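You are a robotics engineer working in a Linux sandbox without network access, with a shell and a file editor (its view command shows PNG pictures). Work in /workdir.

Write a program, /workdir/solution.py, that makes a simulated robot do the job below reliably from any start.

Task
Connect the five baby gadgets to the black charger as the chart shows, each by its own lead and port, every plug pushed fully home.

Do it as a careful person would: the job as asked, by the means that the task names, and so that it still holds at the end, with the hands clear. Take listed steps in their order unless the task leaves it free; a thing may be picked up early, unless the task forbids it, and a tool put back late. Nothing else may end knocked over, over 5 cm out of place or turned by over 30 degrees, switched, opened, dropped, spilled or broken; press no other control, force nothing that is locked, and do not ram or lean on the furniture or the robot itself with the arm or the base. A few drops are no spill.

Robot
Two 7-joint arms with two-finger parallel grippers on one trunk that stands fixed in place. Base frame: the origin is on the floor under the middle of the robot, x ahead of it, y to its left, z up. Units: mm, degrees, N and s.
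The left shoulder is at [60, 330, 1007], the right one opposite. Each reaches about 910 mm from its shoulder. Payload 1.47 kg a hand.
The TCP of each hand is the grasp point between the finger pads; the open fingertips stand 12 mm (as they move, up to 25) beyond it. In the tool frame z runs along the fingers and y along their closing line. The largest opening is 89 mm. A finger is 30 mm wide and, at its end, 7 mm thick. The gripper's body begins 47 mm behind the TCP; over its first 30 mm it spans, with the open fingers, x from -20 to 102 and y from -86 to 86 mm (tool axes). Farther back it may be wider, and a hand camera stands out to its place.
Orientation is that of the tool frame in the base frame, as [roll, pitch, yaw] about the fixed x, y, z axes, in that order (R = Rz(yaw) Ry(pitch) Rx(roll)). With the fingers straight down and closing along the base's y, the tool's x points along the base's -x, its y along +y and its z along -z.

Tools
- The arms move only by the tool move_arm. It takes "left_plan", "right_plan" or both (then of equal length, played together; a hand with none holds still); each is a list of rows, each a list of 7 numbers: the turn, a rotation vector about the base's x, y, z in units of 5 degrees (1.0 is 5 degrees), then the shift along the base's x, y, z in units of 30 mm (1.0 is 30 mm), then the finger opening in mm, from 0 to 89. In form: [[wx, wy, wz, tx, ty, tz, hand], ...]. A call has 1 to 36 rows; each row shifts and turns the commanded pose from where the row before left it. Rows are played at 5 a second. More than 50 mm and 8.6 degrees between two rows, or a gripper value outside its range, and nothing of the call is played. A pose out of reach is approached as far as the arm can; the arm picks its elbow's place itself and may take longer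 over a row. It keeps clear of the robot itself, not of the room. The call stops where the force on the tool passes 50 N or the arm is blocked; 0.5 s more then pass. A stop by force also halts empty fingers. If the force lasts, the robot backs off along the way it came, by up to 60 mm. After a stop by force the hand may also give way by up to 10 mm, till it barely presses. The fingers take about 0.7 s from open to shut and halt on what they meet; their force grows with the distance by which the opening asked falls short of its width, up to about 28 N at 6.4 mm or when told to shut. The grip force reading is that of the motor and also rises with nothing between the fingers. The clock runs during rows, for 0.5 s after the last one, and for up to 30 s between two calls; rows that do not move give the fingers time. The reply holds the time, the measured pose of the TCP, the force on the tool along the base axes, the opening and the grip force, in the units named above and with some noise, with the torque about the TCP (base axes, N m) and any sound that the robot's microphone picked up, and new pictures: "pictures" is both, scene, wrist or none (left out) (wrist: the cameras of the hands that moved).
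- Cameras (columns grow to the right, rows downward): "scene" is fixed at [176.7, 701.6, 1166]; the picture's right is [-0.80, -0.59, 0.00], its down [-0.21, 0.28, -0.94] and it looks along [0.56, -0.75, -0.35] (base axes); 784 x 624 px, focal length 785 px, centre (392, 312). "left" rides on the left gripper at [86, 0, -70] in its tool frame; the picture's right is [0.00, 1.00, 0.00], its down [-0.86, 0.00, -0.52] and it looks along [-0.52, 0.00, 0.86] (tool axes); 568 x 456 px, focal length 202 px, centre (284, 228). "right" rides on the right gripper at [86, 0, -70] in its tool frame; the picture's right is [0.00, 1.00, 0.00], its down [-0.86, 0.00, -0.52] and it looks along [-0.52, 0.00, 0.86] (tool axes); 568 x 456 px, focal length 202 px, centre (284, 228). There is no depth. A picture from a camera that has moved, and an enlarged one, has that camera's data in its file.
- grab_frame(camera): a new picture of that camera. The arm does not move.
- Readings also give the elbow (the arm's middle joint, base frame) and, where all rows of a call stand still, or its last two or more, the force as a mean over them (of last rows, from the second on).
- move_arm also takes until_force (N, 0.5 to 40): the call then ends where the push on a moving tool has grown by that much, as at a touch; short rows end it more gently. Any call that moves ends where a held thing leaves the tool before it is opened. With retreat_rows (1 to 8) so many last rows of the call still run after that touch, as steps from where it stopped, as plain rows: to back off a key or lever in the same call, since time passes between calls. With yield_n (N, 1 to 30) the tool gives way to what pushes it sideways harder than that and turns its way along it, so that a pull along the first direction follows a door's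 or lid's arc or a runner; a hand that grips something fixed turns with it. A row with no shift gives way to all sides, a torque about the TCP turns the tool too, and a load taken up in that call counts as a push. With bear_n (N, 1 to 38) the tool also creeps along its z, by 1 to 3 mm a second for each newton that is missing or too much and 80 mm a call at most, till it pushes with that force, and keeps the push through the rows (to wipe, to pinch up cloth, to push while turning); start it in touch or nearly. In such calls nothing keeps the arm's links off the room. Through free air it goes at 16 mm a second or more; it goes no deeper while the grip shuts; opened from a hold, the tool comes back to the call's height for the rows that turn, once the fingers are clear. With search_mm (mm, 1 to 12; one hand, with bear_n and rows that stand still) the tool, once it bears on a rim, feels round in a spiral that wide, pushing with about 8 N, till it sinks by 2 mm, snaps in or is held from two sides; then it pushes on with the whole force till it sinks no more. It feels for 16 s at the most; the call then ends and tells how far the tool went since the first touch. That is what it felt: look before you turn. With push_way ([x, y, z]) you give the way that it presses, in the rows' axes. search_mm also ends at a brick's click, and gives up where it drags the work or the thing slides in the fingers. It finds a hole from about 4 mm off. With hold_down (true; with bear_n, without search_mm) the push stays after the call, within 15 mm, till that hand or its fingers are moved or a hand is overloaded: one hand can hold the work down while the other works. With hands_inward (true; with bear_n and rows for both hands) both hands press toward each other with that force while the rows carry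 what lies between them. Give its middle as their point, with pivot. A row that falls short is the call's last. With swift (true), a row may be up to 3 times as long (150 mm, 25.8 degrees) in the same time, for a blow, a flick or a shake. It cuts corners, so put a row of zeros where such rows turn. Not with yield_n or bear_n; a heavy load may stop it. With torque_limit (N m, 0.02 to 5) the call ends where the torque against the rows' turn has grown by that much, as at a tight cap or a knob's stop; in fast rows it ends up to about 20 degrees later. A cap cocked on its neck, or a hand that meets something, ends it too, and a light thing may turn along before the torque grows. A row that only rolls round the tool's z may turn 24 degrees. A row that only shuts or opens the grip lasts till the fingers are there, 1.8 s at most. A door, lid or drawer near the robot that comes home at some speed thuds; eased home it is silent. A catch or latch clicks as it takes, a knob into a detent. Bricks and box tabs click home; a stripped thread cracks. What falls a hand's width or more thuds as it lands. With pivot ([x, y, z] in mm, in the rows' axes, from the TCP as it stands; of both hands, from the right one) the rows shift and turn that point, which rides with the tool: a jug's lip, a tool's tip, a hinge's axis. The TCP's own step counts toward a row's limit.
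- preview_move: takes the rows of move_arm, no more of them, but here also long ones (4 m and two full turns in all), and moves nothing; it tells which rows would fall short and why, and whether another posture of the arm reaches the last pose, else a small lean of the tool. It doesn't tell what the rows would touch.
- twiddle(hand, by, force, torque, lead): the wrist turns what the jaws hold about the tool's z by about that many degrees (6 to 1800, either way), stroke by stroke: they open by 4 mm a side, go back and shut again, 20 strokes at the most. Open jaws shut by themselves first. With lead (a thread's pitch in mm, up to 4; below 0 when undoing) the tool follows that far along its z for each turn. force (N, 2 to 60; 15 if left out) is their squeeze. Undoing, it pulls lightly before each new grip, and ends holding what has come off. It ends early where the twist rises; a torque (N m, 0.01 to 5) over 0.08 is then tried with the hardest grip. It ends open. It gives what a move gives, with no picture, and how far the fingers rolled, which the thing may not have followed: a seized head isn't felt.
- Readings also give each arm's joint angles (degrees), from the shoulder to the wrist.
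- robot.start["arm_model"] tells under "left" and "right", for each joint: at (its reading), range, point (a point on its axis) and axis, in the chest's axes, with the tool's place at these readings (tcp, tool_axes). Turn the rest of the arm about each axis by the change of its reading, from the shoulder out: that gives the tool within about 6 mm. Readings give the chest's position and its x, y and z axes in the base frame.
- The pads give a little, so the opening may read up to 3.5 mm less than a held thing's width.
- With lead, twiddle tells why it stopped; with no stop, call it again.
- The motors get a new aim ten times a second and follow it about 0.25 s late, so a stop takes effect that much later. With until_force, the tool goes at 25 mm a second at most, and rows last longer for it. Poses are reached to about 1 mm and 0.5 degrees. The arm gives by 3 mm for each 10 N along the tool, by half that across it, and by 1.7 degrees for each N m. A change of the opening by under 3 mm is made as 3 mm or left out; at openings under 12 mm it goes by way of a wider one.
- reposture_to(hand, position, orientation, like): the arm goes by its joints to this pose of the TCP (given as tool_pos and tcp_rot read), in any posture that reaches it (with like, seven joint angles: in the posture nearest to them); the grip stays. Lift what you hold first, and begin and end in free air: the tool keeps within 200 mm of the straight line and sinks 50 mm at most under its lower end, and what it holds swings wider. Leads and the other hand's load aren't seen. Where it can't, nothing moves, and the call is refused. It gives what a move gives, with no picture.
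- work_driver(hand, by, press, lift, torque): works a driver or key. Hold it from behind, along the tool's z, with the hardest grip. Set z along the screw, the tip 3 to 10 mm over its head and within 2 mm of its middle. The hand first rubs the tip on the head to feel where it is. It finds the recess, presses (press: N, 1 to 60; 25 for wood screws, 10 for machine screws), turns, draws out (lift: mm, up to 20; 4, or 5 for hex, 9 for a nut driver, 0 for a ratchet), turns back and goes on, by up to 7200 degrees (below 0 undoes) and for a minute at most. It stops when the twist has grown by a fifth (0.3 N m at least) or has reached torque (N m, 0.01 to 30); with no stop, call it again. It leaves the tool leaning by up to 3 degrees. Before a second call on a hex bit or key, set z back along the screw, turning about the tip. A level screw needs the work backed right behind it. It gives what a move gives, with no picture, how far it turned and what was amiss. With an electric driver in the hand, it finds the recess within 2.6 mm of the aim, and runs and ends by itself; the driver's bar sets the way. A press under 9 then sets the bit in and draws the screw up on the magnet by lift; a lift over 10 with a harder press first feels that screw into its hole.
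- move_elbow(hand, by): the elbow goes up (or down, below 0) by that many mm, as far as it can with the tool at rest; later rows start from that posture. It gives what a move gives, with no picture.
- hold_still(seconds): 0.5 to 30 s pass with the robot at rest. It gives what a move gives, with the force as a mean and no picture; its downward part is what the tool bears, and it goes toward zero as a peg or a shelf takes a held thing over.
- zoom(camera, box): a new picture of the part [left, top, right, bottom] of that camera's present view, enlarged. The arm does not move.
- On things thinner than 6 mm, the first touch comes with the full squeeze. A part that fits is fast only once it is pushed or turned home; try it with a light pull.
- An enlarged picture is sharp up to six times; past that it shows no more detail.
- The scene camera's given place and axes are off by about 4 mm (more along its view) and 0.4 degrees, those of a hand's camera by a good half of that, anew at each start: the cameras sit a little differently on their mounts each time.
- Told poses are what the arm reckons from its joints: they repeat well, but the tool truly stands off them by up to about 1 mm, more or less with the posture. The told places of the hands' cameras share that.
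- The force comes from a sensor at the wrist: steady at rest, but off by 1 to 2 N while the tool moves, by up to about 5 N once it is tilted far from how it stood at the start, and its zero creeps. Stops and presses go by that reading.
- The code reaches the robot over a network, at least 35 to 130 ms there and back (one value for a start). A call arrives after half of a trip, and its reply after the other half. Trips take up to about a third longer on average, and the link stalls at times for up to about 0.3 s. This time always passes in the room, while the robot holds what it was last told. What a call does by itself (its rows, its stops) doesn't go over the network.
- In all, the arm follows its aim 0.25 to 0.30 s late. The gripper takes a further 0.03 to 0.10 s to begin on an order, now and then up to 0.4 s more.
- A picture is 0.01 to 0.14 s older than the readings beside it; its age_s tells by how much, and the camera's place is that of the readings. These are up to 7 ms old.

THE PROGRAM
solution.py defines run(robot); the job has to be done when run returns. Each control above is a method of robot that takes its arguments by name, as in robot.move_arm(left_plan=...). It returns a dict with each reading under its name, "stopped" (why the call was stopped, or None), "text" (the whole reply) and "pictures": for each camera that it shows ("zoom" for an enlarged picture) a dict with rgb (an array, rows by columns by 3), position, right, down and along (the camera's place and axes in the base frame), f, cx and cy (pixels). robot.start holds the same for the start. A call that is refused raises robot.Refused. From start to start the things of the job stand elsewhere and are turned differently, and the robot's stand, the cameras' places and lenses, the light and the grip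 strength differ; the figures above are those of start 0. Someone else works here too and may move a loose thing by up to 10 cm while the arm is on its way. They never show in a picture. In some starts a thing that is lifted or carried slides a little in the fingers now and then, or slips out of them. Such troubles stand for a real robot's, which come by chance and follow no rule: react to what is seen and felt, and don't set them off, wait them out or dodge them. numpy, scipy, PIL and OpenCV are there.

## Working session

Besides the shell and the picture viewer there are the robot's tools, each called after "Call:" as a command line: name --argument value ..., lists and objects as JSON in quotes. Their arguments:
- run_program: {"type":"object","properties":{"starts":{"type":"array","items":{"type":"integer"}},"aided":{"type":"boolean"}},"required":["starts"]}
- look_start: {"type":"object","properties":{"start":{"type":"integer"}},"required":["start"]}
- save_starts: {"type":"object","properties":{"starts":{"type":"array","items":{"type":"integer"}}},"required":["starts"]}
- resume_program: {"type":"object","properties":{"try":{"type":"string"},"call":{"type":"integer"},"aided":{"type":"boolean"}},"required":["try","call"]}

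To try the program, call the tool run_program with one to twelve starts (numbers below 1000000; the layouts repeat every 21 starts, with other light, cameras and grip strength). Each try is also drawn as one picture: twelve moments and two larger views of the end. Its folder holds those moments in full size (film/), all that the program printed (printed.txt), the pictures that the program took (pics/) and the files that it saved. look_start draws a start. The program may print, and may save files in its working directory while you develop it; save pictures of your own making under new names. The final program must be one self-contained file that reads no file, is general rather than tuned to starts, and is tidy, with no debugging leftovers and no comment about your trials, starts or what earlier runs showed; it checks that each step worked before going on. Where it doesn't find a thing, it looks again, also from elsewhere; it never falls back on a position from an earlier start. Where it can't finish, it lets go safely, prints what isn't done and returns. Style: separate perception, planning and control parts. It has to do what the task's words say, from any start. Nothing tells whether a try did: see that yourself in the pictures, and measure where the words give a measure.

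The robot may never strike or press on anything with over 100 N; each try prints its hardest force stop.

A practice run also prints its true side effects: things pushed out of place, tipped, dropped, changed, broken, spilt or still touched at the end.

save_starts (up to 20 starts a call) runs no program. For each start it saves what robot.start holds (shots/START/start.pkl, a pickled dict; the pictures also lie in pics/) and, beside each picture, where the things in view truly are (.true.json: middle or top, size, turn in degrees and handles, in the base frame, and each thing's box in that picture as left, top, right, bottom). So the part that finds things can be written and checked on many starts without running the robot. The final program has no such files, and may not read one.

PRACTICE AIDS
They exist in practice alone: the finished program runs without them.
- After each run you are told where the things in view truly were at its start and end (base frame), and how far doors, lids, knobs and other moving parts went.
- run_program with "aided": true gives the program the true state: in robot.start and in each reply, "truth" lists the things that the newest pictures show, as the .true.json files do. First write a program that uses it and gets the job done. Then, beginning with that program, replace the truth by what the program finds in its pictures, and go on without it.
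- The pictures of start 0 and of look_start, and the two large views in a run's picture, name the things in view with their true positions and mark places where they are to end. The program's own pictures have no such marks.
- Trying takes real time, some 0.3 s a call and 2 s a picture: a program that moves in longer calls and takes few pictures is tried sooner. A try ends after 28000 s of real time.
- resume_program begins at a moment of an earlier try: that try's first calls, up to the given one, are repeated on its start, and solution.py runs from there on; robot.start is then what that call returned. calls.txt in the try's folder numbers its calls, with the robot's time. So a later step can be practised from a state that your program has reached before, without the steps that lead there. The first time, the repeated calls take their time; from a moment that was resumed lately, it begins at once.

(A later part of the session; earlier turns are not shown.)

View /workdir/v/m0.png

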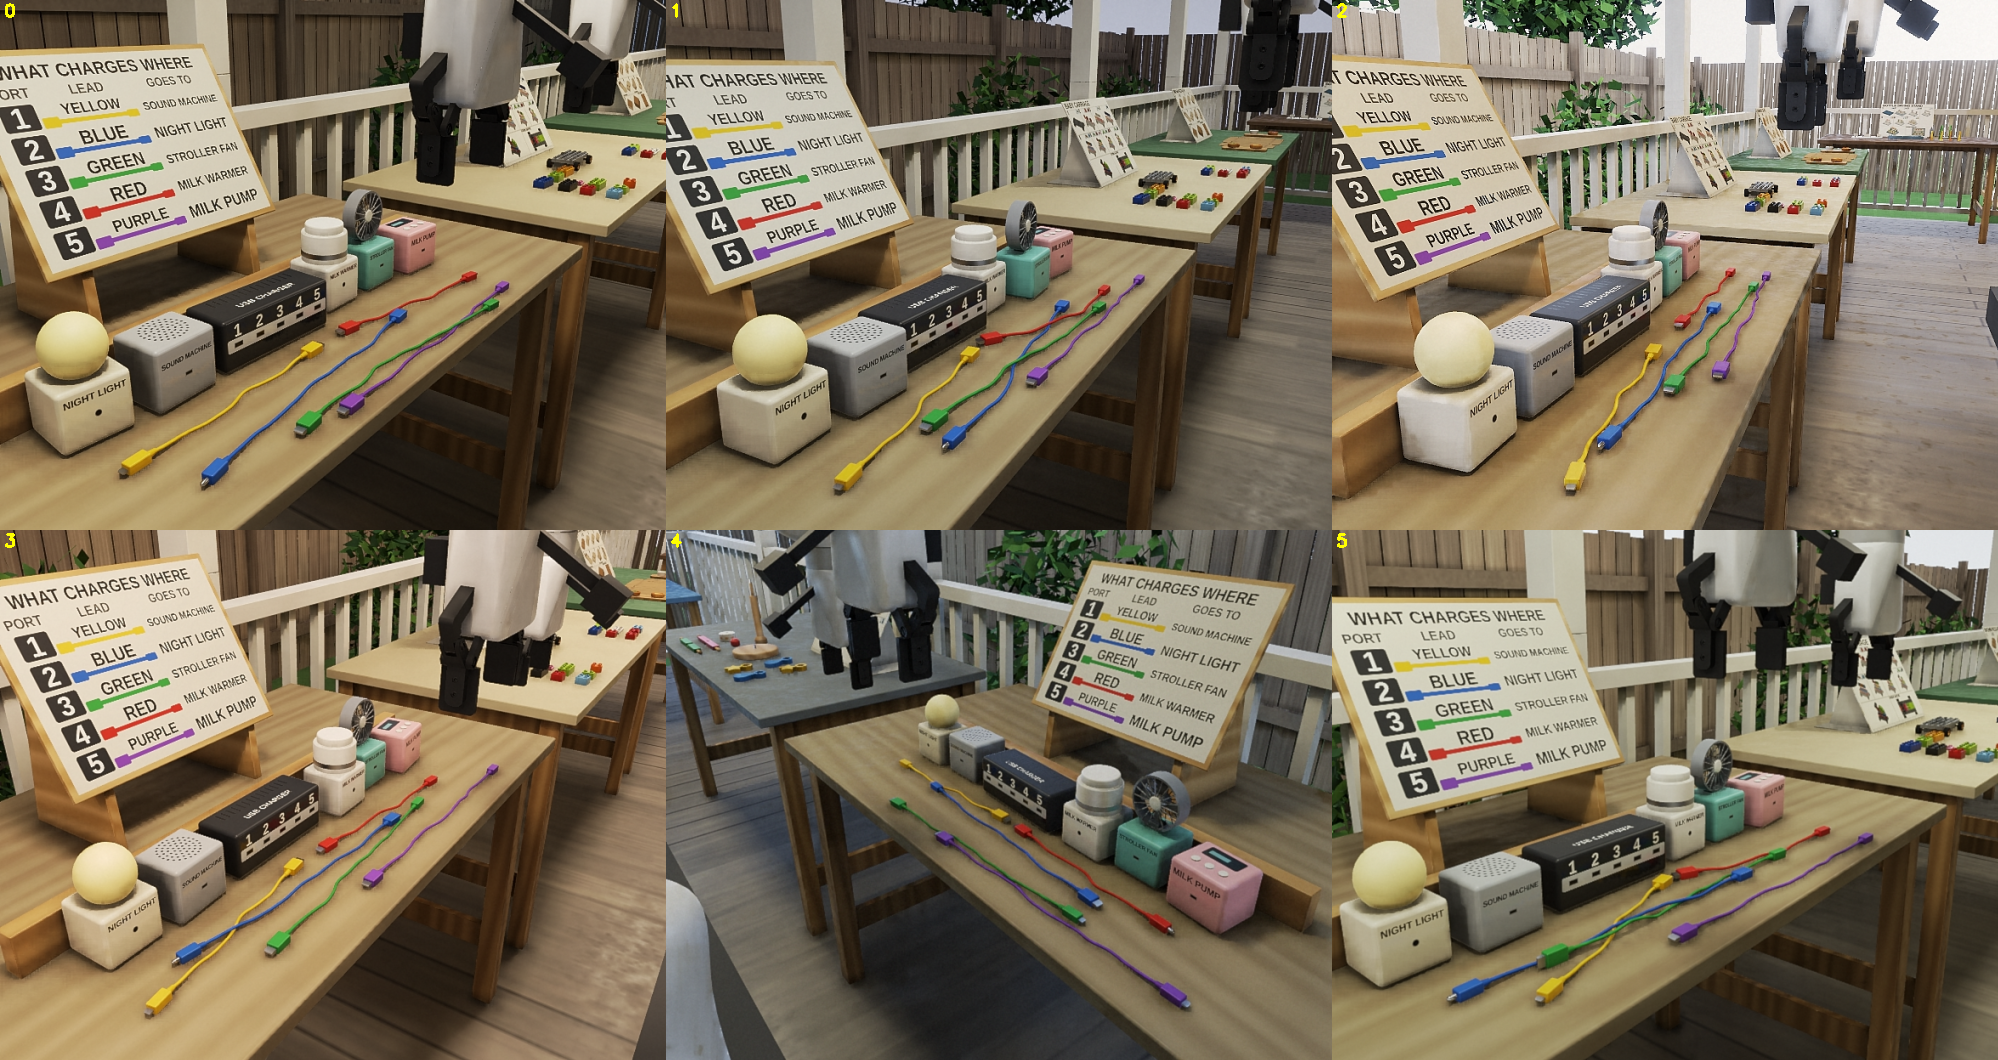

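View /workdir/v/m6.png

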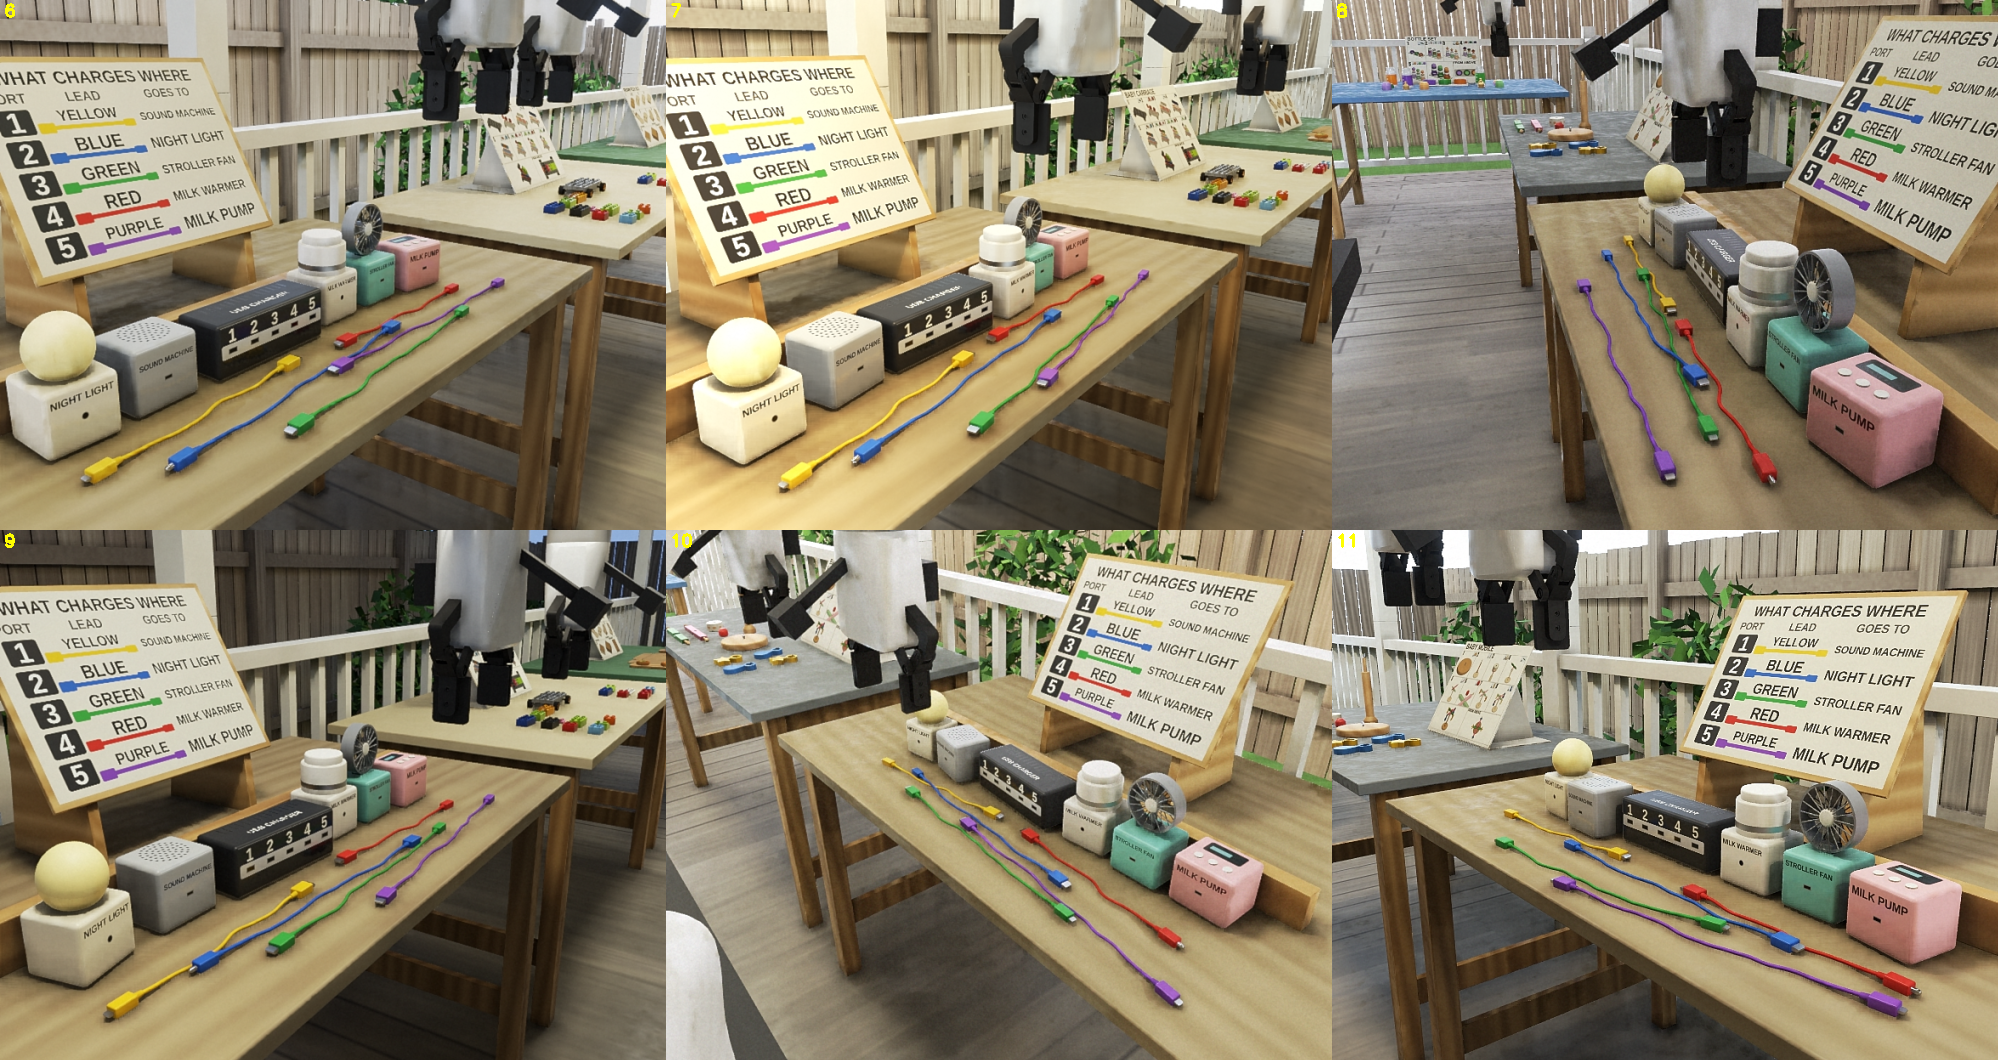

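View /workdir/v/m12.png

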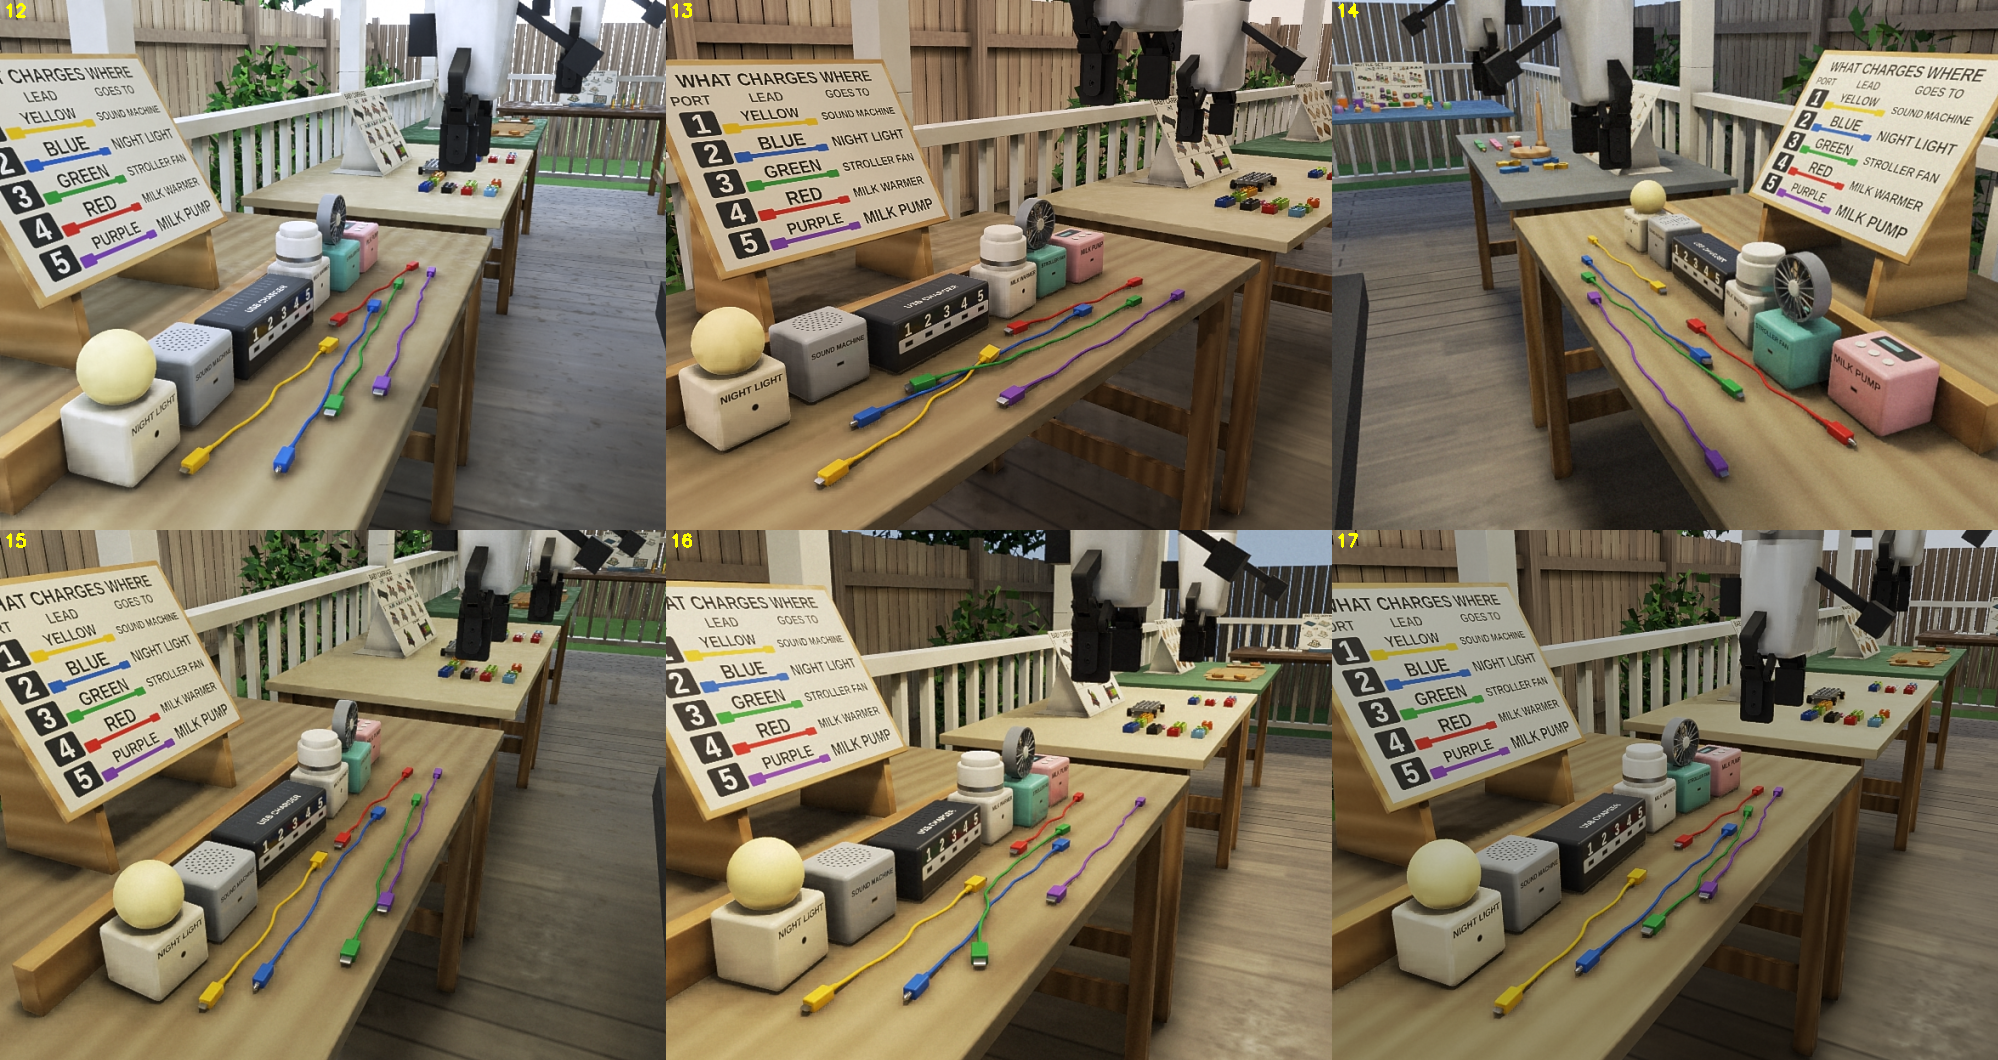

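View /workdir/v/m18.png

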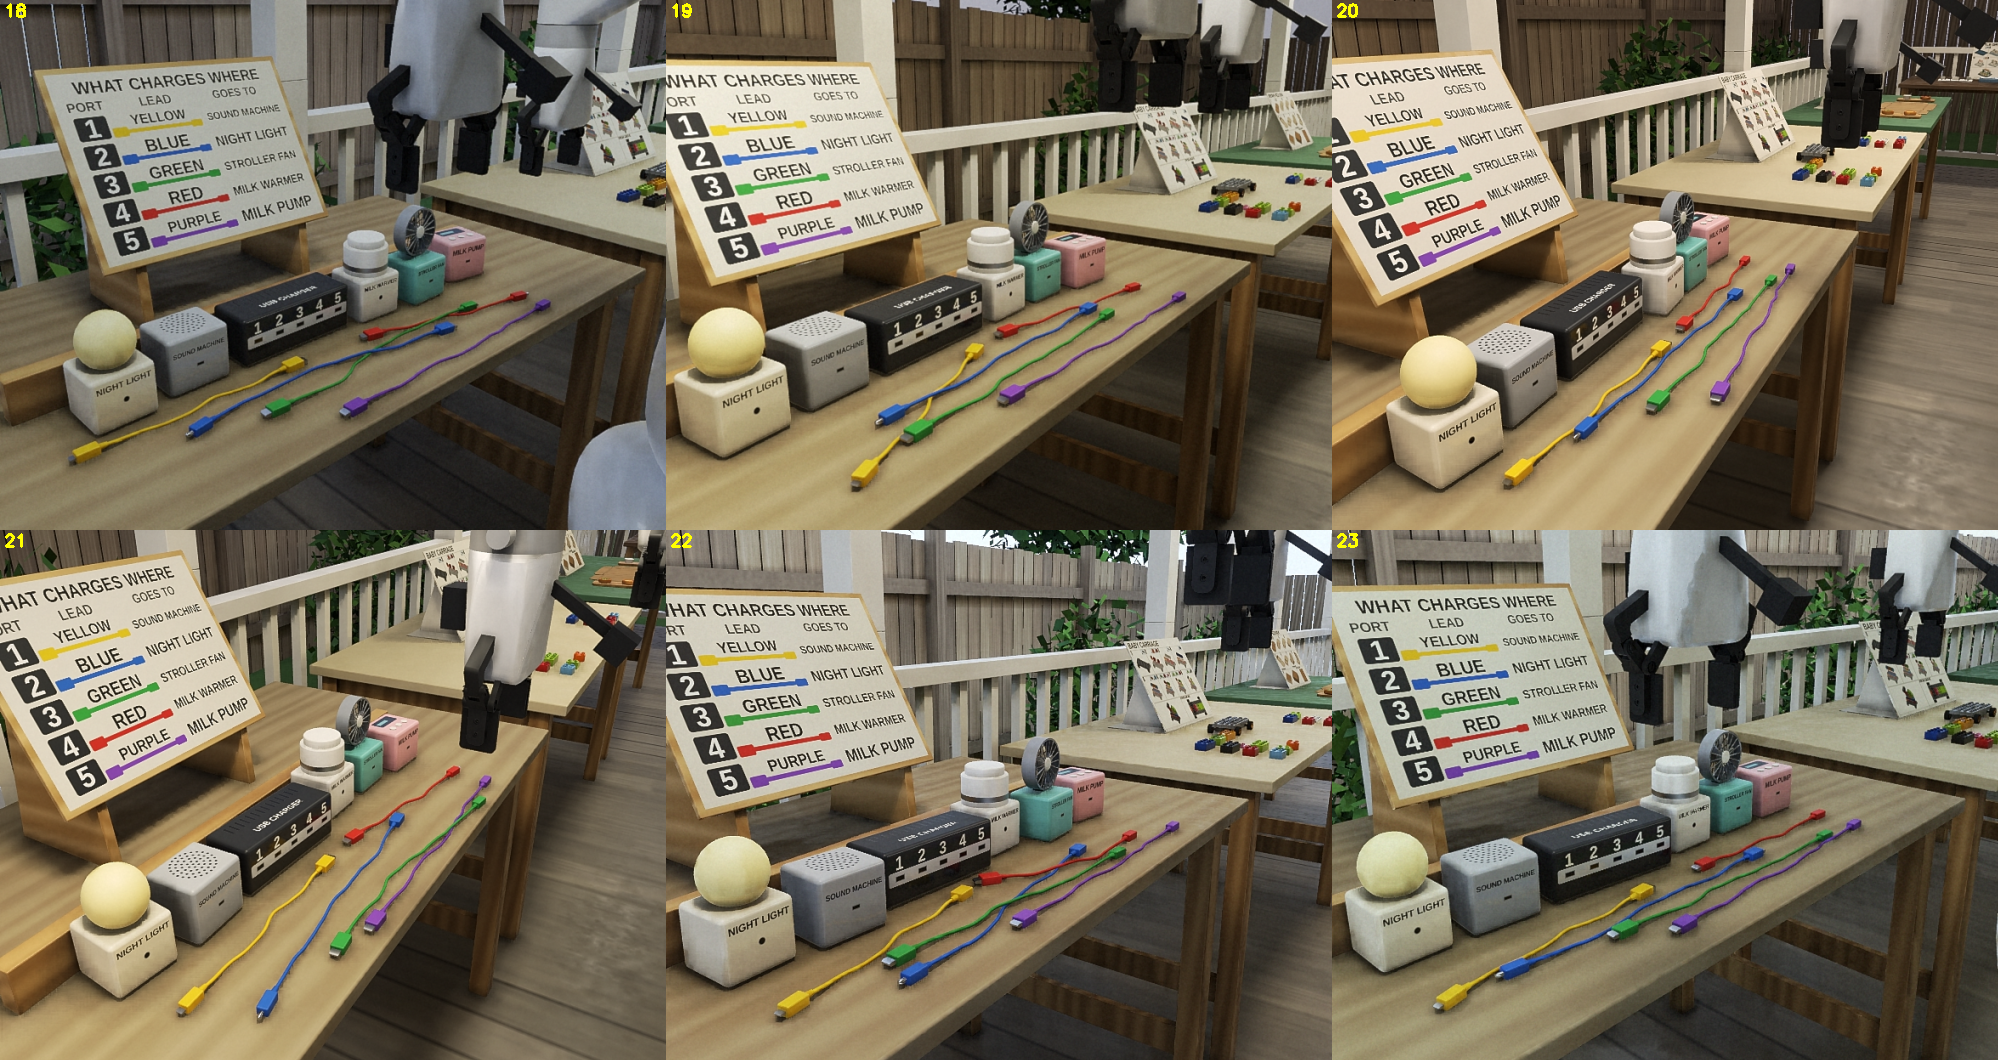

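```bash
cd /workdir; python3 -c "
import json,pickle
for s in range(0,24):
    t={}
    for c in ['scene','left','right']:
        for x in json.load(open(f'shots/{s}/pics/000_{c}.true.json'))['things']: t[x['name']]=x
    d=pickle.load(open(f'shots/{s}/start.pkl','rb'))
    print(s,'chest',d['chest position'],'L',d['left_tool_pos'],d['left_tcp_rot'],'cam',d['pictures']['scene']['position'],d['pictures']['scene']['f'],d['pictures']['left']['f'],d['pictures']['right']['f'],d['pictures']['left']['rgb'].shape)
    print('   ',[ (k,v['centre'],v['yaw']) for k,v in t.items() if 'plug' not in k and 'lead' not in k])
    print('   ',' '.join('%s%s(%d,%d,%d|%d,%d)'%(k[0].upper(),k.split()[1][0],*v['centre'],v['yaw'],v['tilt']) for k,v in t.items() if 'plug' in k))
"
```

```text
0 chest [-0.1, -0.1, 1007.0] L [428.2, 176.1, 1050.9] [-180.0, 0.0, -180.0] cam [ 176.7  701.6 1166. ] 785.2 202.2 202.2 (456, 568, 3)
    [('sound machine', [759.0, 249.0, 781.0], -88.0)]
    Ly(679,71,746|-178,90) Sy(669,365,746|2,90) Lb(644,-93,746|-173,90) Sb(596,329,746|11,90) Lg(575,207,746|7,90) Sg(550,-214,746|174,89) Lr(679,-17,746|-9,90) Sr(631,-308,746|171,90) Lp(559,148,746|1,90) Sp(566,-296,746|180,90)
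1 chest [-0.1, 0.0, 1006.9] L [338.3, 197.7, 1113.6] [179.9, 0.1, -180.0] cam [ 275.4  802.3 1120.9] 783.5 202.2 202.2 (456, 568, 3)
    []
    Ly(684,91,746|-173,90) Sy(648,383,746|7,90) Lb(646,-142,746|-174,90) Sb(595,278,746|0,90) Lg(632,257,746|-1,90) Sg(592,-165,746|175,90) Lr(684,28,746|-33,90) Sr(612,-251,746|179,90) Lp(577,106,746|0,90) Sp(575,-337,746|180,90)
2 chest [-0.3, 0.1, 1007.0] L [434.7, 158.2, 1056.6] [180.0, 0.0, -180.0] cam [ 351.4  798.  1074.3] 763.6 202.2 202.2 (456, 568, 3)
    [('sound machine', [722.0, 200.0, 781.0], -94.0)]
    Ly(627,39,746|-174,90) Sy(596,331,746|14,90) Lb(599,-165,746|-180,90) Sb(594,260,746|-5,90) Lg(571,122,746|-1,90) Sg(563,-302,746|179,90) Lr(627,-88,746|-1,90) Sr(623,-383,746|179,90) Lp(529,65,746|3,90) Sp(554,-378,746|-177,90)
3 chest [-0.1, -0.0, 1007.0] L [356.9, 161.0, 1092.2] [-179.9, 0.0, -179.9] cam [ 162.   692.3 1263.4] 764.6 202.2 202.2 (456, 568, 3)
    [('milk warmer', [709.0, -141.0, 806.0], -89.0)]
    Ly(643,66,746|-173,90) Sy(606,358,746|7,90) Lb(594,-137,746|176,90) Sb(634,286,746|-11,88) Lg(558,210,746|4,90) Sg(585,-212,746|-176,90) Lr(635,-13,746|-6,90) Sr(605,-306,746|174,90) Lp(532,26,746|0,90) Sp(529,-417,746|180,90)
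4 chest [0.1, 0.1, 1007.2] L [441.6, 137.5, 1011.7] [179.9, 0.0, 179.9] cam [  81.9 -699.2 1260.4] 704.8 202.2 202.2 (456, 568, 3)
    [('sound machine', [726.0, 202.0, 781.0], -90.0)]
    Ly(644,24,746|-176,90) Sy(626,317,746|4,90) Lb(596,-238,746|177,90) Sb(618,187,746|-3,90) Lg(526,173,746|5,90) Sg(552,-250,746|-177,90) Lr(642,-43,746|-2,90) Sr(630,-338,746|178,90) Lp(525,19,746|3,90) Sp(541,-425,746|-178,90)
5 chest [0.0, -0.0, 1007.0] L [430.1, 171.2, 1063.2] [-180.0, 0.0, -180.0] cam [  80.2  696.1 1111.5] 813.5 202.2 202.2 (456, 568, 3)
    [('milk warmer', [726.0, -84.0, 806.0], -90.0)]
    Ly(645,31,746|-167,90) Sy(553,310,746|16,90) Lb(577,-61,746|175,90) Sb(615,362,746|-2,90) Lg(597,265,749|62,90) Sg(579,-158,747|89,90) Lr(639,-17,746|-23,90) Sr(581,-304,746|173,90) Lp(528,129,746|-2,90) Sp(509,-314,746|178,90)
6 chest [-0.2, 0.1, 1006.9] L [378.0, 102.0, 1084.4] [-180.0, 0.0, 180.0] cam [  91.7  672.4 1117.6] 833.1 202.2 202.2 (456, 568, 3)
    [('milk warmer', [726.0, -134.0, 806.0], -90.0)]
    Ly(640,46,746|-176,90) Sy(620,339,746|4,90) Lb(606,-144,746|-176,90) Sb(574,280,746|4,90) Lg(527,156,746|4,90) Sg(555,-267,746|-176,90) Lr(627,-65,746|-1,90) Sr(622,-360,746|179,90) Lp(582,6,746|-1,90) Sp(574,-437,746|179,90)
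7 chest [0.1, 0.1, 1006.9] L [459.6, 186.9, 1075.5] [-180.0, 0.0, -180.0] cam [ 170.6  687.2 1147.5] 798.4 202.2 202.2 (456, 568, 3)
    [('sound machine', [760.0, 194.0, 781.0], -85.0)]
    Ly(679,51,746|-175,90) Sy(652,343,746|5,90) Lb(660,-149,746|-175,90) Sb(627,275,746|5,90) Lg(564,161,746|7,90) Sg(613,-260,746|-173,90) Lr(687,-44,746|-1,90) Sr(681,-340,746|179,90) Lp(560,27,746|9,90) Sp(626,-412,746|-171,90)
8 chest [-0.1, 0.1, 1007.1] L [450.8, 667.1, 1057.3] [-180.0, 0.0, -179.9] cam [ 387.2 -825.1 1124.1] 803.2 202.2 202.2 (456, 568, 3)
    [('stroller fan', [715.0, -242.0, 820.0], -88.0)]
    Ly(624,11,746|178,90) Sy(633,305,746|-2,90) Lb(600,-185,746|-170,89) Sb(582,239,746|2,90) Lg(619,136,746|-5,90) Sg(581,-286,746|179,90) Lr(624,-64,746|-3,90) Sr(609,-359,746|177,90) Lp(523,112,746|0,90) Sp(525,-331,746|-180,90)
9 chest [-0.1, 0.0, 1006.9] L [422.2, 188.9, 1026.3] [179.7, 0.0, 179.9] cam [ 183.1  772.5 1134.6] 807.6 202.2 202.2 (456, 568, 3)
    [('stroller fan', [771.0, -187.0, 820.0], -89.0)]
    Ly(671,121,746|-179,90) Sy(666,414,746|1,90) Lb(631,-108,746|178,90) Sb(653,316,746|-3,90) Lg(610,241,746|1,90) Sg(621,-183,746|-177,90) Lr(682,-5,746|-4,90) Sr(661,-299,746|176,90) Lp(572,75,746|5,90) Sp(609,-367,746|-175,90)
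10 chest [0.0, -0.1, 1006.9] L [354.1, 165.7, 1097.0] [-180.0, -0.1, -180.0] cam [  77.5 -672.4 1284.2] 701.2 202.2 202.2 (456, 568, 3)
    []
    Ly(638,34,746|-173,90) Sy(600,325,746|8,90) Lb(594,-177,746|176,90) Sb(620,247,746|-6,89) Lg(571,187,746|-3,90) Sg(546,-236,746|178,90) Lr(640,-65,746|-4,90) Sr(618,-360,746|176,90) Lp(583,29,746|-6,90) Sp(539,-413,746|174,90)
11 chest [0.0, -0.0, 1007.2] L [368.8, 132.3, 1112.6] [180.0, 0.0, -180.0] cam [  63.  -688.2 1094.4] 824.4 202.2 202.2 (456, 568, 3)
    [('milk warmer', [726.0, -84.0, 806.0], -90.0)]
    Ly(637,120,746|-176,90) Sy(615,413,746|4,90) Lb(608,-229,746|-180,90) Sb(605,196,746|0,90) Lg(531,275,746|3,90) Sg(579,-145,746|-166,90) Lr(626,-63,746|0,90) Sr(626,-359,746|180,90) Lp(513,69,746|9,90) Sp(583,-369,746|-171,90)
12 chest [0.1, 0.1, 1006.9] L [435.5, 158.4, 1041.8] [-179.9, 0.1, -179.9] cam [ 351.7  762.8 1124.9] 764.4 202.2 202.2 (456, 568, 3)
    [('sound machine', [726.0, 202.0, 781.0], -90.0)]
    Ly(625,7,746|174,90) Sy(655,299,746|-6,90) Lb(607,-155,746|-176,90) Sb(575,269,746|4,90) Lg(564,154,746|5,90) Sg(596,-268,746|-177,90) Lr(641,-83,746|-9,90) Sr(596,-375,746|167,90) Lp(525,91,746|4,90) Sp(556,-352,746|-176,90)
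13 chest [-0.1, 0.1, 1007.0] L [376.5, 107.8, 1099.3] [-180.0, 0.0, -180.0] cam [  90.7  640.2 1124.3] 783.2 202.2 202.2 (456, 568, 3)
    [('milk warmer', [712.0, -138.0, 806.0], -86.0)]
    Ly(605,26,749|-168,94) Sy(556,315,746|5,90) Lb(600,-196,746|179,90) Sb(611,229,746|-1,90) Lg(619,134,747|-19,86) Sg(557,-283,746|176,90) Lr(637,-78,746|-7,90) Sr(602,-372,746|173,90) Lp(516,89,746|0,90) Sp(514,-355,746|180,90)
14 chest [-0.1, 0.0, 1007.1] L [391.1, 246.8, 1081.0] [-180.0, 0.1, -180.0] cam [ 270.6 -707.6 1140. ] 712.5 202.2 202.2 (456, 568, 3)
    [('stroller fan', [688.0, -142.0, 820.0], -88.0)]
    Ly(630,176,746|-175,90) Sy(603,469,746|5,90) Lb(589,-71,748|-176,92) Sb(556,353,746|4,90) Lg(533,266,746|8,90) Sg(589,-154,746|-172,90) Lr(625,14,746|6,90) Sr(654,-279,746|-174,90) Lp(517,174,746|-1,90) Sp(508,-270,746|179,90)
15 chest [-0.0, 0.1, 1007.1] L [418.3, 198.1, 1091.1] [-180.0, 0.0, 180.0] cam [ 306.2  846.  1215.2] 740.8 202.2 202.2 (456, 568, 3)
    [('sound machine', [698.0, 305.0, 781.0], -90.0)]
    Ly(632,135,746|-178,90) Sy(622,429,746|2,90) Lb(603,-42,746|178,90) Sb(587,383,746|3,90) Lg(515,305,746|6,90) Sg(559,-116,746|-174,90) Lr(622,66,746|1,90) Sr(609,-229,746|176,90) Lp(509,196,746|6,90) Sp(554,-245,746|-174,90)
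16 chest [0.0, 0.1, 1007.1] L [420.6, 192.2, 1047.1] [-180.0, 0.0, 179.9] cam [ 248.1  776.9 1105.1] 797.9 202.2 202.2 (456, 568, 3)
    [('stroller fan', [689.0, -234.0, 820.0], -89.0)]
    Ly(625,53,746|178,90) Sy(635,347,746|-2,90) Lb(576,-132,746|176,90) Sb(564,292,746|3,90) Lg(539,211,746|27,89) Sg(598,-199,746|172,90) Lr(628,-95,746|2,90) Sr(637,-390,746|-178,90) Lp(519,36,746|1,90) Sp(525,-408,746|-179,90)
17 chest [0.0, 0.1, 1006.8] L [427.0, 178.3, 1012.1] [180.0, 0.0, -180.0] cam [ 218.   808.5 1129.7] 770.7 202.2 202.2 (456, 568, 3)
    [('sound machine', [714.0, 257.0, 781.0], -86.0)]
    Ly(628,113,746|-174,90) Sy(599,405,746|6,90) Lb(585,-110,746|-178,90) Sb(570,315,746|2,90) Lg(546,213,746|2,90) Sg(590,-207,746|-167,90) Lr(628,-32,746|-2,90) Sr(616,-327,746|178,90) Lp(526,103,746|7,90) Sp(579,-337,746|-174,90)
18 chest [-0.0, 0.1, 1006.9] L [366.3, 138.0, 1084.2] [180.0, 0.0, 180.0] cam [   4.6  598.7 1219.6] 790.1 202.2 202.2 (456, 568, 3)
    [('stroller fan', [703.0, -238.0, 820.0], -88.0)]
    Ly(646,81,746|179,90) Sy(650,375,746|-1,90) Lb(574,-164,746|171,90) Sb(606,255,746|11,90) Lg(576,162,746|-2,90) Sg(598,-257,746|172,89) Lr(636,-70,746|-13,90) Sr(566,-357,746|166,90) Lp(512,89,746|1,90) Sp(518,-355,746|-179,90)
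19 chest [-0.0, -0.1, 1007.0] L [377.6, 104.0, 1084.6] [180.0, 0.0, -180.0] cam [ 124.2  659.4 1102.4] 783.5 202.2 202.2 (456, 568, 3)
    [('stroller fan', [726.0, -243.0, 820.0], -90.0)]
    Ly(641,15,746|-162,90) Sy(548,294,746|18,90) Lb(601,-222,746|179,90) Sb(606,202,746|-3,88) Lg(560,209,746|1,90) Sg(565,-215,746|-179,90) Lr(649,-72,746|-10,90) Sr(591,-362,746|166,90) Lp(528,85,746|-3,90) Sp(507,-358,746|177,90)
20 chest [-0.0, 0.1, 1007.1] L [374.3, 114.9, 1075.3] [180.0, 0.0, 180.0] cam [ 265.   722.9 1160.9] 771.6 202.2 202.2 (456, 568, 3)
    [('milk warmer', [705.0, -131.0, 806.0], -85.0)]
    Ly(622,12,746|178,90) Sy(633,305,746|-2,90) Lb(596,-211,746|178,90) Sb(614,214,746|-2,90) Lg(566,129,746|-1,90) Sg(562,-294,746|179,90) Lr(625,-76,746|2,90) Sr(635,-372,746|-178,90) Lp(508,79,746|5,90) Sp(547,-363,746|-175,90)
21 chest [-0.0, 0.0, 1007.0] L [432.9, 163.8, 1041.6] [-180.0, 0.0, -180.0] cam [ 274.5  726.7 1259.2] 753.9 202.2 202.2 (456, 568, 3)
    [('sound machine', [759.0, 249.0, 781.0], -88.0)]
    Ly(679,71,746|-178,90) Sy(669,365,746|2,90) Lb(644,-93,746|-173,90) Sb(596,329,746|11,90) Lg(575,207,746|7,90) Sg(550,-214,746|174,89) Lr(679,-17,746|-9,90) Sr(631,-308,746|171,90) Lp(559,148,746|1,90) Sp(566,-296,746|180,90)
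22 chest [0.0, -0.1, 1007.0] L [339.5, 193.9, 1110.3] [179.9, 0.0, 179.8] cam [ 166.6  748.8 1091.6] 826.8 202.2 202.2 (456, 568, 3)
    [('stroller fan', [744.0, -196.0, 820.0], -87.0)]
    Ly(684,91,746|-173,90) Sy(648,383,746|7,90) Lb(646,-142,746|-174,90) Sb(595,278,746|0,90) Lg(632,257,746|-1,90) Sg(592,-165,746|175,90) Lr(684,28,746|-33,90) Sr(612,-251,746|179,90) Lp(577,106,746|0,90) Sp(575,-337,746|180,90)
23 chest [0.0, 0.1, 1007.0] L [424.4, 184.8, 1037.8] [-180.0, -0.1, 180.0] cam [  42.4  615.  1136.9] 826.2 202.2 202.2 (456, 568, 3)
    [('sound machine', [722.0, 200.0, 781.0], -94.0)]
    Ly(627,39,746|-174,90) Sy(596,331,746|14,90) Lb(599,-165,746|-180,90) Sb(594,260,746|-5,90) Lg(571,122,746|-1,90) Sg(563,-302,746|179,90) Lr(627,-88,746|-1,90) Sr(623,-383,746|179,90) Lp(529,65,746|3,90) Sp(554,-378,746|-177,90)
```

```bash
cd /workdir; cat > base0.py <<'E'
import numpy as np, cv2, pickle, time
from scipy.spatial.transform import Rotation as Rot
DOWN=np.diag([-1.,1.,-1.])
def ori(yaw=0,tilt=0,roll=0):
    return Rot.from_euler('z',yaw,degrees=True).as_matrix()@Rot.from_euler('y',-tilt,degrees=True).as_matrix()@Rot.from_euler('x',roll,degrees=True).as_matrix()@DOWN
class Bot:
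    def __init__(s,robot):
        s.r=robot; s.last=robot.start; s.open={h:robot.start[h+'_grip_width'] for h in('left','right')}; s.n=0
    def pose(s,h):
        return np.array(s.last[h+'_tool_pos'],float),Rot.from_euler('xyz',s.last[h+'_tcp_rot'],degrees=True).as_matrix()
    def rows(s,h,p,R,op,step=40,rstep=8):
        p0,R0=s.pose(h)
        p=p0 if p is None else np.array(p,float); R=R0 if R is None else R
        w=np.degrees(Rot.from_matrix(R@R0.T).as_rotvec()); d=p-p0
        n=max(1,int(np.ceil(max(np.linalg.norm(d)/step,np.linalg.norm(w)/rstep))))
        return [[*(w/n/5),*(d/n/30),op] for _ in range(n)]
    def go(s,h,p=None,R=None,op=None,step=40,**kw):
        if op is not None: s.open[h]=op
        rows=s.rows(h,p,R,min(89,s.open[h]),step)
        while rows:
            s.last=s.r.move_arm(**{h+'_plan':rows[:36]},**kw); rows=rows[36:]
        q,Q=s.pose(h)
        print(h,'->',None if p is None else np.round(p,1),'at',q,s.last[h+'_tcp_rot'],'J',s.last[h+'_joint angles'],'F',s.last[h+'_ft_force'],'w',s.last[h+'_grip_width'],s.last['stopped'],'t',s.last['t'])
        return s.last
    def shot(s,cam,box=None,name=None):
        t=time.time()
        r=s.r.grab_frame(camera=cam) if box is None else s.r.zoom(camera=cam,box=[int(b) for b in box])
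        p=r['pictures'][cam if box is None else 'zoom']
        s.n+=1
        p=dict(p); p['reading']={k:v for k,v in r.items() if k!='pictures'}
        pickle.dump(p,open('%03d_%s.pkl'%(s.n,name or cam),'wb'))
        print('shot',s.n,name,cam,box,p['rgb'].shape,p['f'],p['cx'],p['cy'],round(time.time()-t,1))
        return p
E
cat base0.py > solution.py; cat >> solution.py <<'E'
def run(robot):
    b=Bot(robot)
    r=b.go('left',[560,250,900],ori(0),op=89)
    print(r['text'])
    b.shot('left'); b.shot('scene')
    b.go('left',[640,250,810],ori(0),op=89)
    b.shot('left'); b.shot('left',[184,128,384,288]); b.shot('left',[237,190,331,266]); b.shot('scene')
    b.go('left',[640,250,810],ori(0),op=30)
    b.shot('left'); b.shot('scene')
    b.go('left',[640,90,800],ori(0),op=89)
    b.shot('left'); b.shot('left',[184,128,384,288])
    b.go('left',[640,370,800],ori(0),op=89)
    b.shot('left'); b.shot('left',[184,128,384,288])
    b.go('left',[600,365,850],ori(90),op=89)
    b.shot('left'); b.shot('left',[184,128,384,288]); b.shot('scene')
    b.go('right',[640,-90,810],ori(0),op=89)
    b.shot('right'); b.shot('right',[184,128,384,288])
    b.go('right',[640,-260,810],ori(0),op=89)
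    b.shot('right'); b.shot('right',[184,128,384,288])
    b.go('right',[620,-90,810],ori(-90),op=89)
    b.shot('right'); b.shot('right',[184,128,384,288]); b.shot('scene')
E
```

```text
(no output)
```

Call:
run_program --starts '[0]' --aided true

```text
start 0: the program ran to its end; ended at 26 s after 31 calls; force stops 0; side effects: none; picture: runs/003_start0/film.png
truly, at the start (base frame, mm): yellow lead middle [674.0, 219.0, 743.0]; large yellow plug middle [679.0, 71.0, 746.0], turned -178.0 degrees; small yellow plug middle [669.0, 365.0, 746.0], turned 2.0 degrees; blue lead middle [623.0, 118.0, 743.0]; large blue plug middle [644.0, -93.0, 746.0], turned -173.0 degrees; small blue plug middle [596.0, 329.0, 746.0], turned 11.0 degrees; green lead middle [573.0, -4.0, 744.0]; large green plug middle [575.0, 207.0, 746.0], turned 7.0 degrees; small green plug middle [550.0, -214.0, 746.0], turned 174.0 degrees; red lead middle [655.0, -162.0, 743.0]; large red plug middle [679.0, -17.0, 746.0], turned -9.0 degrees; small red plug middle [631.0, -308.0, 746.0], turned 171.0 degrees; purple lead middle [562.0, -75.0, 743.0]; large purple plug middle [559.0, 148.0, 746.0], turned 1.0 degrees; small purple plug middle [566.0, -296.0, 746.0], turned 180.0 degrees; sound machine middle [759.0, 249.0, 781.0], turned -88.0 degrees
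truly, at the end (base frame, mm): yellow lead middle [674.0, 219.0, 743.0]; large yellow plug middle [679.0, 71.0, 746.0], turned -178.0 degrees; small yellow plug middle [669.0, 365.0, 746.0], turned 2.0 degrees; blue lead middle [623.0, 118.0, 743.0]; large blue plug middle [644.0, -93.0, 746.0], turned -173.0 degrees; small blue plug middle [596.0, 329.0, 746.0], turned 11.0 degrees; green lead middle [573.0, -4.0, 744.0]; large green plug middle [575.0, 207.0, 746.0], turned 7.0 degrees; small green plug middle [550.0, -214.0, 746.0], turned 174.0 degrees; red lead middle [655.0, -162.0, 743.0]; large red plug middle [679.0, -17.0, 746.0], turned -9.0 degrees; small red plug middle [631.0, -308.0, 746.0], turned 171.0 degrees; purple lead middle [562.0, -75.0, 743.0]; large purple plug middle [559.0, 148.0, 746.0], turned 1.0 degrees; small purple plug middle [566.0, -296.0, 746.0], turned 180.0 degrees; milk warmer middle [776.0, -84.0, 806.0], turned -90.0 degrees
5 249.6 810.9] [-180.0, -0.1, -180.0] J [13.9, 32.8, -7.0, 98.7, 5.1, 48.9, -175.3] F [0.1, 0.2, 0.6] w 88.8 None t 3.6
shot 3 None left None (456, 568, 3) 202.2 284.0 228.0 1.5
shot 4 None left [184, 128, 384, 288] (456, 568, 3) 574.4 284.0 284.8 1.3
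shot 5 None left [237, 190, 331, 266] (456, 568, 3) 1213.4 284.0 228.0 1.0
shot 6 None scene None (624, 784, 3) 785.2 392.0 312.0 1.6
left -> [640 250 810] at [639.5 249.9 809.1] [-180.0, 0.0, -180.0] J [13.9, 32.7, -7.0, 99.2, 5.1, 48.4, -175.4] F [-0.1, -0.1, 0.2] w 30.1 None t 5.7
shot 7 None left None (456, 568, 3) 202.2 284.0 228.0 1.1
shot 8 None scene None (624, 784, 3) 785.2 392.0 312.0 1.5
left -> [640  90 800] at [640.2  91.  800.7] [179.9, 0.4, -180.0] J [26.0, 40.9, -4.6, 86.7, 3.5, 52.2, -159.6] F [-0.1, 0.1, 0.0] w 88.3 None t 8.5
shot 9 None left None (456, 568, 3) 202.2 284.0 228.0 1.4
shot 10 None left [184, 128, 384, 288] (456, 568, 3) 574.4 284.0 284.8 1.2
left -> [640 370 800] at [640.2 368.5 799.1] [180.0, 0.0, 180.0] J [-19.4, 34.3, 18.1, 100.2, -13.8, 47.7, -175.0] F [0.1, 0.0, -0.1] w 88.3 None t 11.7
shot 11 None left None (456, 568, 3) 202.2 284.0 228.0 2.0
shot 12 None left [184, 128, 384, 288] (456, 568, 3) 574.4 284.0 284.8 1.1
left -> [600 365 850] at [599.4 365.9 850.1] [-179.7, -0.3, -90.2] J [-8.4, 21.0, 4.8, 109.9, -1.9, 48.9, -92.8] F [-0.1, 0.2, 0.3] w 88.3 None t 15.9
shot 13 None left None (456, 568, 3) 202.2 284.0 228.0 1.1
shot 14 None left [184, 128, 384, 288] (456, 568, 3) 574.4 284.0 284.8 1.2
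shot 15 None scene None (624, 784, 3) 785.2 392.0 312.0 1.6
right -> [640 -90 810] at [639.7 -90.3 809.4] [-179.9, 0.0, 180.0] J [47.6, 45.9, -34.0, 84.9, 28.2, 58.0, -173.4] F [0.1, -0.1, -0.2] w 88.8 None t 19.0
shot 16 None right None (456, 568, 3) 202.2 284.0 228.0 1.2
shot 17 None right [184, 128, 384, 288] (456, 568, 3) 574.4 284.0 284.8 0.9
right -> [ 640 -260  810] at [ 640.9 -259.1  809.9] [-180.0, 0.1, 180.0] J [11.3, 32.5, -5.1, 99.2, 3.6, 48.3, -175.3] F [-0.1, 0.1, -0.3] w 88.8 None t 21.8
shot 18 None right None (456, 568, 3) 202.2 284.0 228.0 1.6
shot 19 None right [184, 128, 384, 288] (456, 568, 3) 574.4 284.0 284.8 1.0
right -> [620 -90 810] at [620.1 -90.5 810. ] [180.0, -0.2, 90.0] J [37.9, 38.2, -18.3, 91.8, 14.4, 52.3, -75.7] F [0.1, -0.1, -0.1] w 88.8 None t 26.0
shot 20 None right None (456, 568, 3) 202.2 284.0 228.0 1.4
shot 21 None right [184, 128, 384, 288] (456, 568, 3) 574.4 284.0 284.8 1.2
shot 22 None scene None (624, 784, 3) 785.2 392.0 312.0 1.7
```

```bash
cd /workdir; ls runs/003_start0 runs/003_start0/* | head -120; head -30 runs/003_start0/printed.txt; cat runs/003_start0/calls.txt | head -5
```

```text
runs/003_start0/001_left.pkl
runs/003_start0/002_scene.pkl
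runs/003_start0/003_left.pkl
runs/003_start0/004_left.pkl
runs/003_start0/005_left.pkl
runs/003_start0/006_scene.pkl
runs/003_start0/007_left.pkl
runs/003_start0/008_scene.pkl
runs/003_start0/009_left.pkl
runs/003_start0/010_left.pkl
runs/003_start0/011_left.pkl
runs/003_start0/012_left.pkl
runs/003_start0/013_left.pkl
runs/003_start0/014_left.pkl
runs/003_start0/015_scene.pkl
runs/003_start0/016_right.pkl
runs/003_start0/017_right.pkl
runs/003_start0/018_right.pkl
runs/003_start0/019_right.pkl
runs/003_start0/020_right.pkl
runs/003_start0/021_right.pkl
runs/003_start0/022_scene.pkl
runs/003_start0/calls.txt
runs/003_start0/film.png
runs/003_start0/printed.txt
runs/003_start0/solution.py

runs/003_start0:
001_left.pkl
002_scene.pkl
003_left.pkl
004_left.pkl
005_left.pkl
006_scene.pkl
007_left.pkl
008_scene.pkl
009_left.pkl
010_left.pkl
011_left.pkl
012_left.pkl
013_left.pkl
014_left.pkl
015_scene.pkl
016_right.pkl
017_right.pkl
018_right.pkl
019_right.pkl
020_right.pkl
021_right.pkl
022_scene.pkl
calls.txt
film
film.png
pics
printed.txt
solution.py

runs/003_start0/film:
00_0s.png
01_2s.png
02_2s.png
03_4s.png
04_6s.png
05_12s.png
06_12s.png
07_16s.png
08_22s.png
09_26s.png
10_26s.png
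11_26s.png

runs/003_start0/pics:
000_left.json
000_left.png
000_right.json
000_right.png
000_scene.json
000_scene.png
002_left.json
002_left.png
003_scene.json
003_scene.png
005_left.json
005_left.png
006_zoom.json
006_zoom.png
007_zoom.json
007_zoom.png
008_scene.json
008_scene.png
010_left.json
010_left.png
011_scene.json
011_scene.png
013_left.json
013_left.png
014_zoom.json
014_zoom.png
017_left.json
017_left.png
018_zoom.json
018_zoom.png
020_left.json
020_left.png
021_zoom.json
021_zoom.png
022_scene.json
022_scene.png
024_right.json
024_right.png
025_zoom.json
025_zoom.png
028_right.json
028_right.png
029_zoom.json
029_zoom.png
031_right.json
031_right.png
032_zoom.json
032_zoom.png
left -> [560 250 900] at [560.3 249.9 899.3] [-180.0, -0.1, -180.0] J [30.9, 12.0, -23.0, 114.7, 5.8, 54.4, -175.1] F [-0.1, -0.1, -0.1] w 88.8 None t 2.0
t: 2.0
left_tool_pos: [560.3, 249.9, 899.3]
left_tcp_rot: [-180.0, -0.1, -180.0]
left_ft_force: [-0.1, -0.1, -0.1]
left_ft_torque: [0.02, -0.03, 0.0]
left_grip_width: 88.8
left_gripper_force: 0.0
left_joint angles: [30.9, 12.0, -23.0, 114.7, 5.8, 54.4, -175.1]
left_elbow: [163.8, 291.8, 1283.0]
right_tool_pos: [428.9, -174.6, 1071.7]
right_tcp_rot: [-180.0, 0.1, 180.0]
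right_ft_force: [0.0, 0.0, -0.1]
right_ft_torque: [0.01, 0.0, 0.0]
right_grip_width: 88.8
right_gripper_force: 0.0
right_joint angles: [83.7, -25.9, -48.7, 114.8, -19.3, 83.3, -139.6]
right_elbow: [89.0, -429.9, 1285.7]
left joints allow a turn about the tool's z of: [0.0, -360.0]
chest position: [-0.1, -0.1, 1007.0]
chest axes: [[1.0, 0.0, 0.0], [0.0, 1.0, 0.0], [0.0, 0.0, 1.0]]
shot 1 None left None (456, 568, 3) 202.2 284.0 228.0 1.1
shot 2 None scene None (624, 784, 3) 785.2 392.0 312.0 1.6
left -> [640 250 810] at [640.5 249.6 810.9] [-180.0, -0.1, -180.0] J [13.9, 32.8, -7.0, 98.7, 5.1, 48.9, -175.3] F [0.1, 0.2, 0.6] w 88.8 None t 3.6
shot 3 None left None (456, 568, 3) 202.2 284.0 228.0 1.5
shot 4 None left [184, 128, 384, 288] (456, 568, 3) 574.4 284.0 284.8 1.3
shot 5 None left [237, 190, 331, 266] (456, 568, 3) 1213.4 284.0 228.0 1.0
shot 6 None scene None (624, 784, 3) 785.2 392.0 312.0 1.6
left -> [640 250 810] at [639.5 249.9 809.1] [-180.0, 0.0, -180.0] J [13.9, 32.7, -7.0, 99.2, 5.1, 48.4, -175.4] F [-0.1, -0.1, 0.2] w 30.1 None t 5.7
shot 7 None left None (456, 568, 3) 202.2 284.0 228.0 1.1
1 2.0 s move_arm
2 2.2 s grab_frame
3 2.3 s grab_frame
4 3.6 s move_arm
5 3.8 s grab_frame
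```

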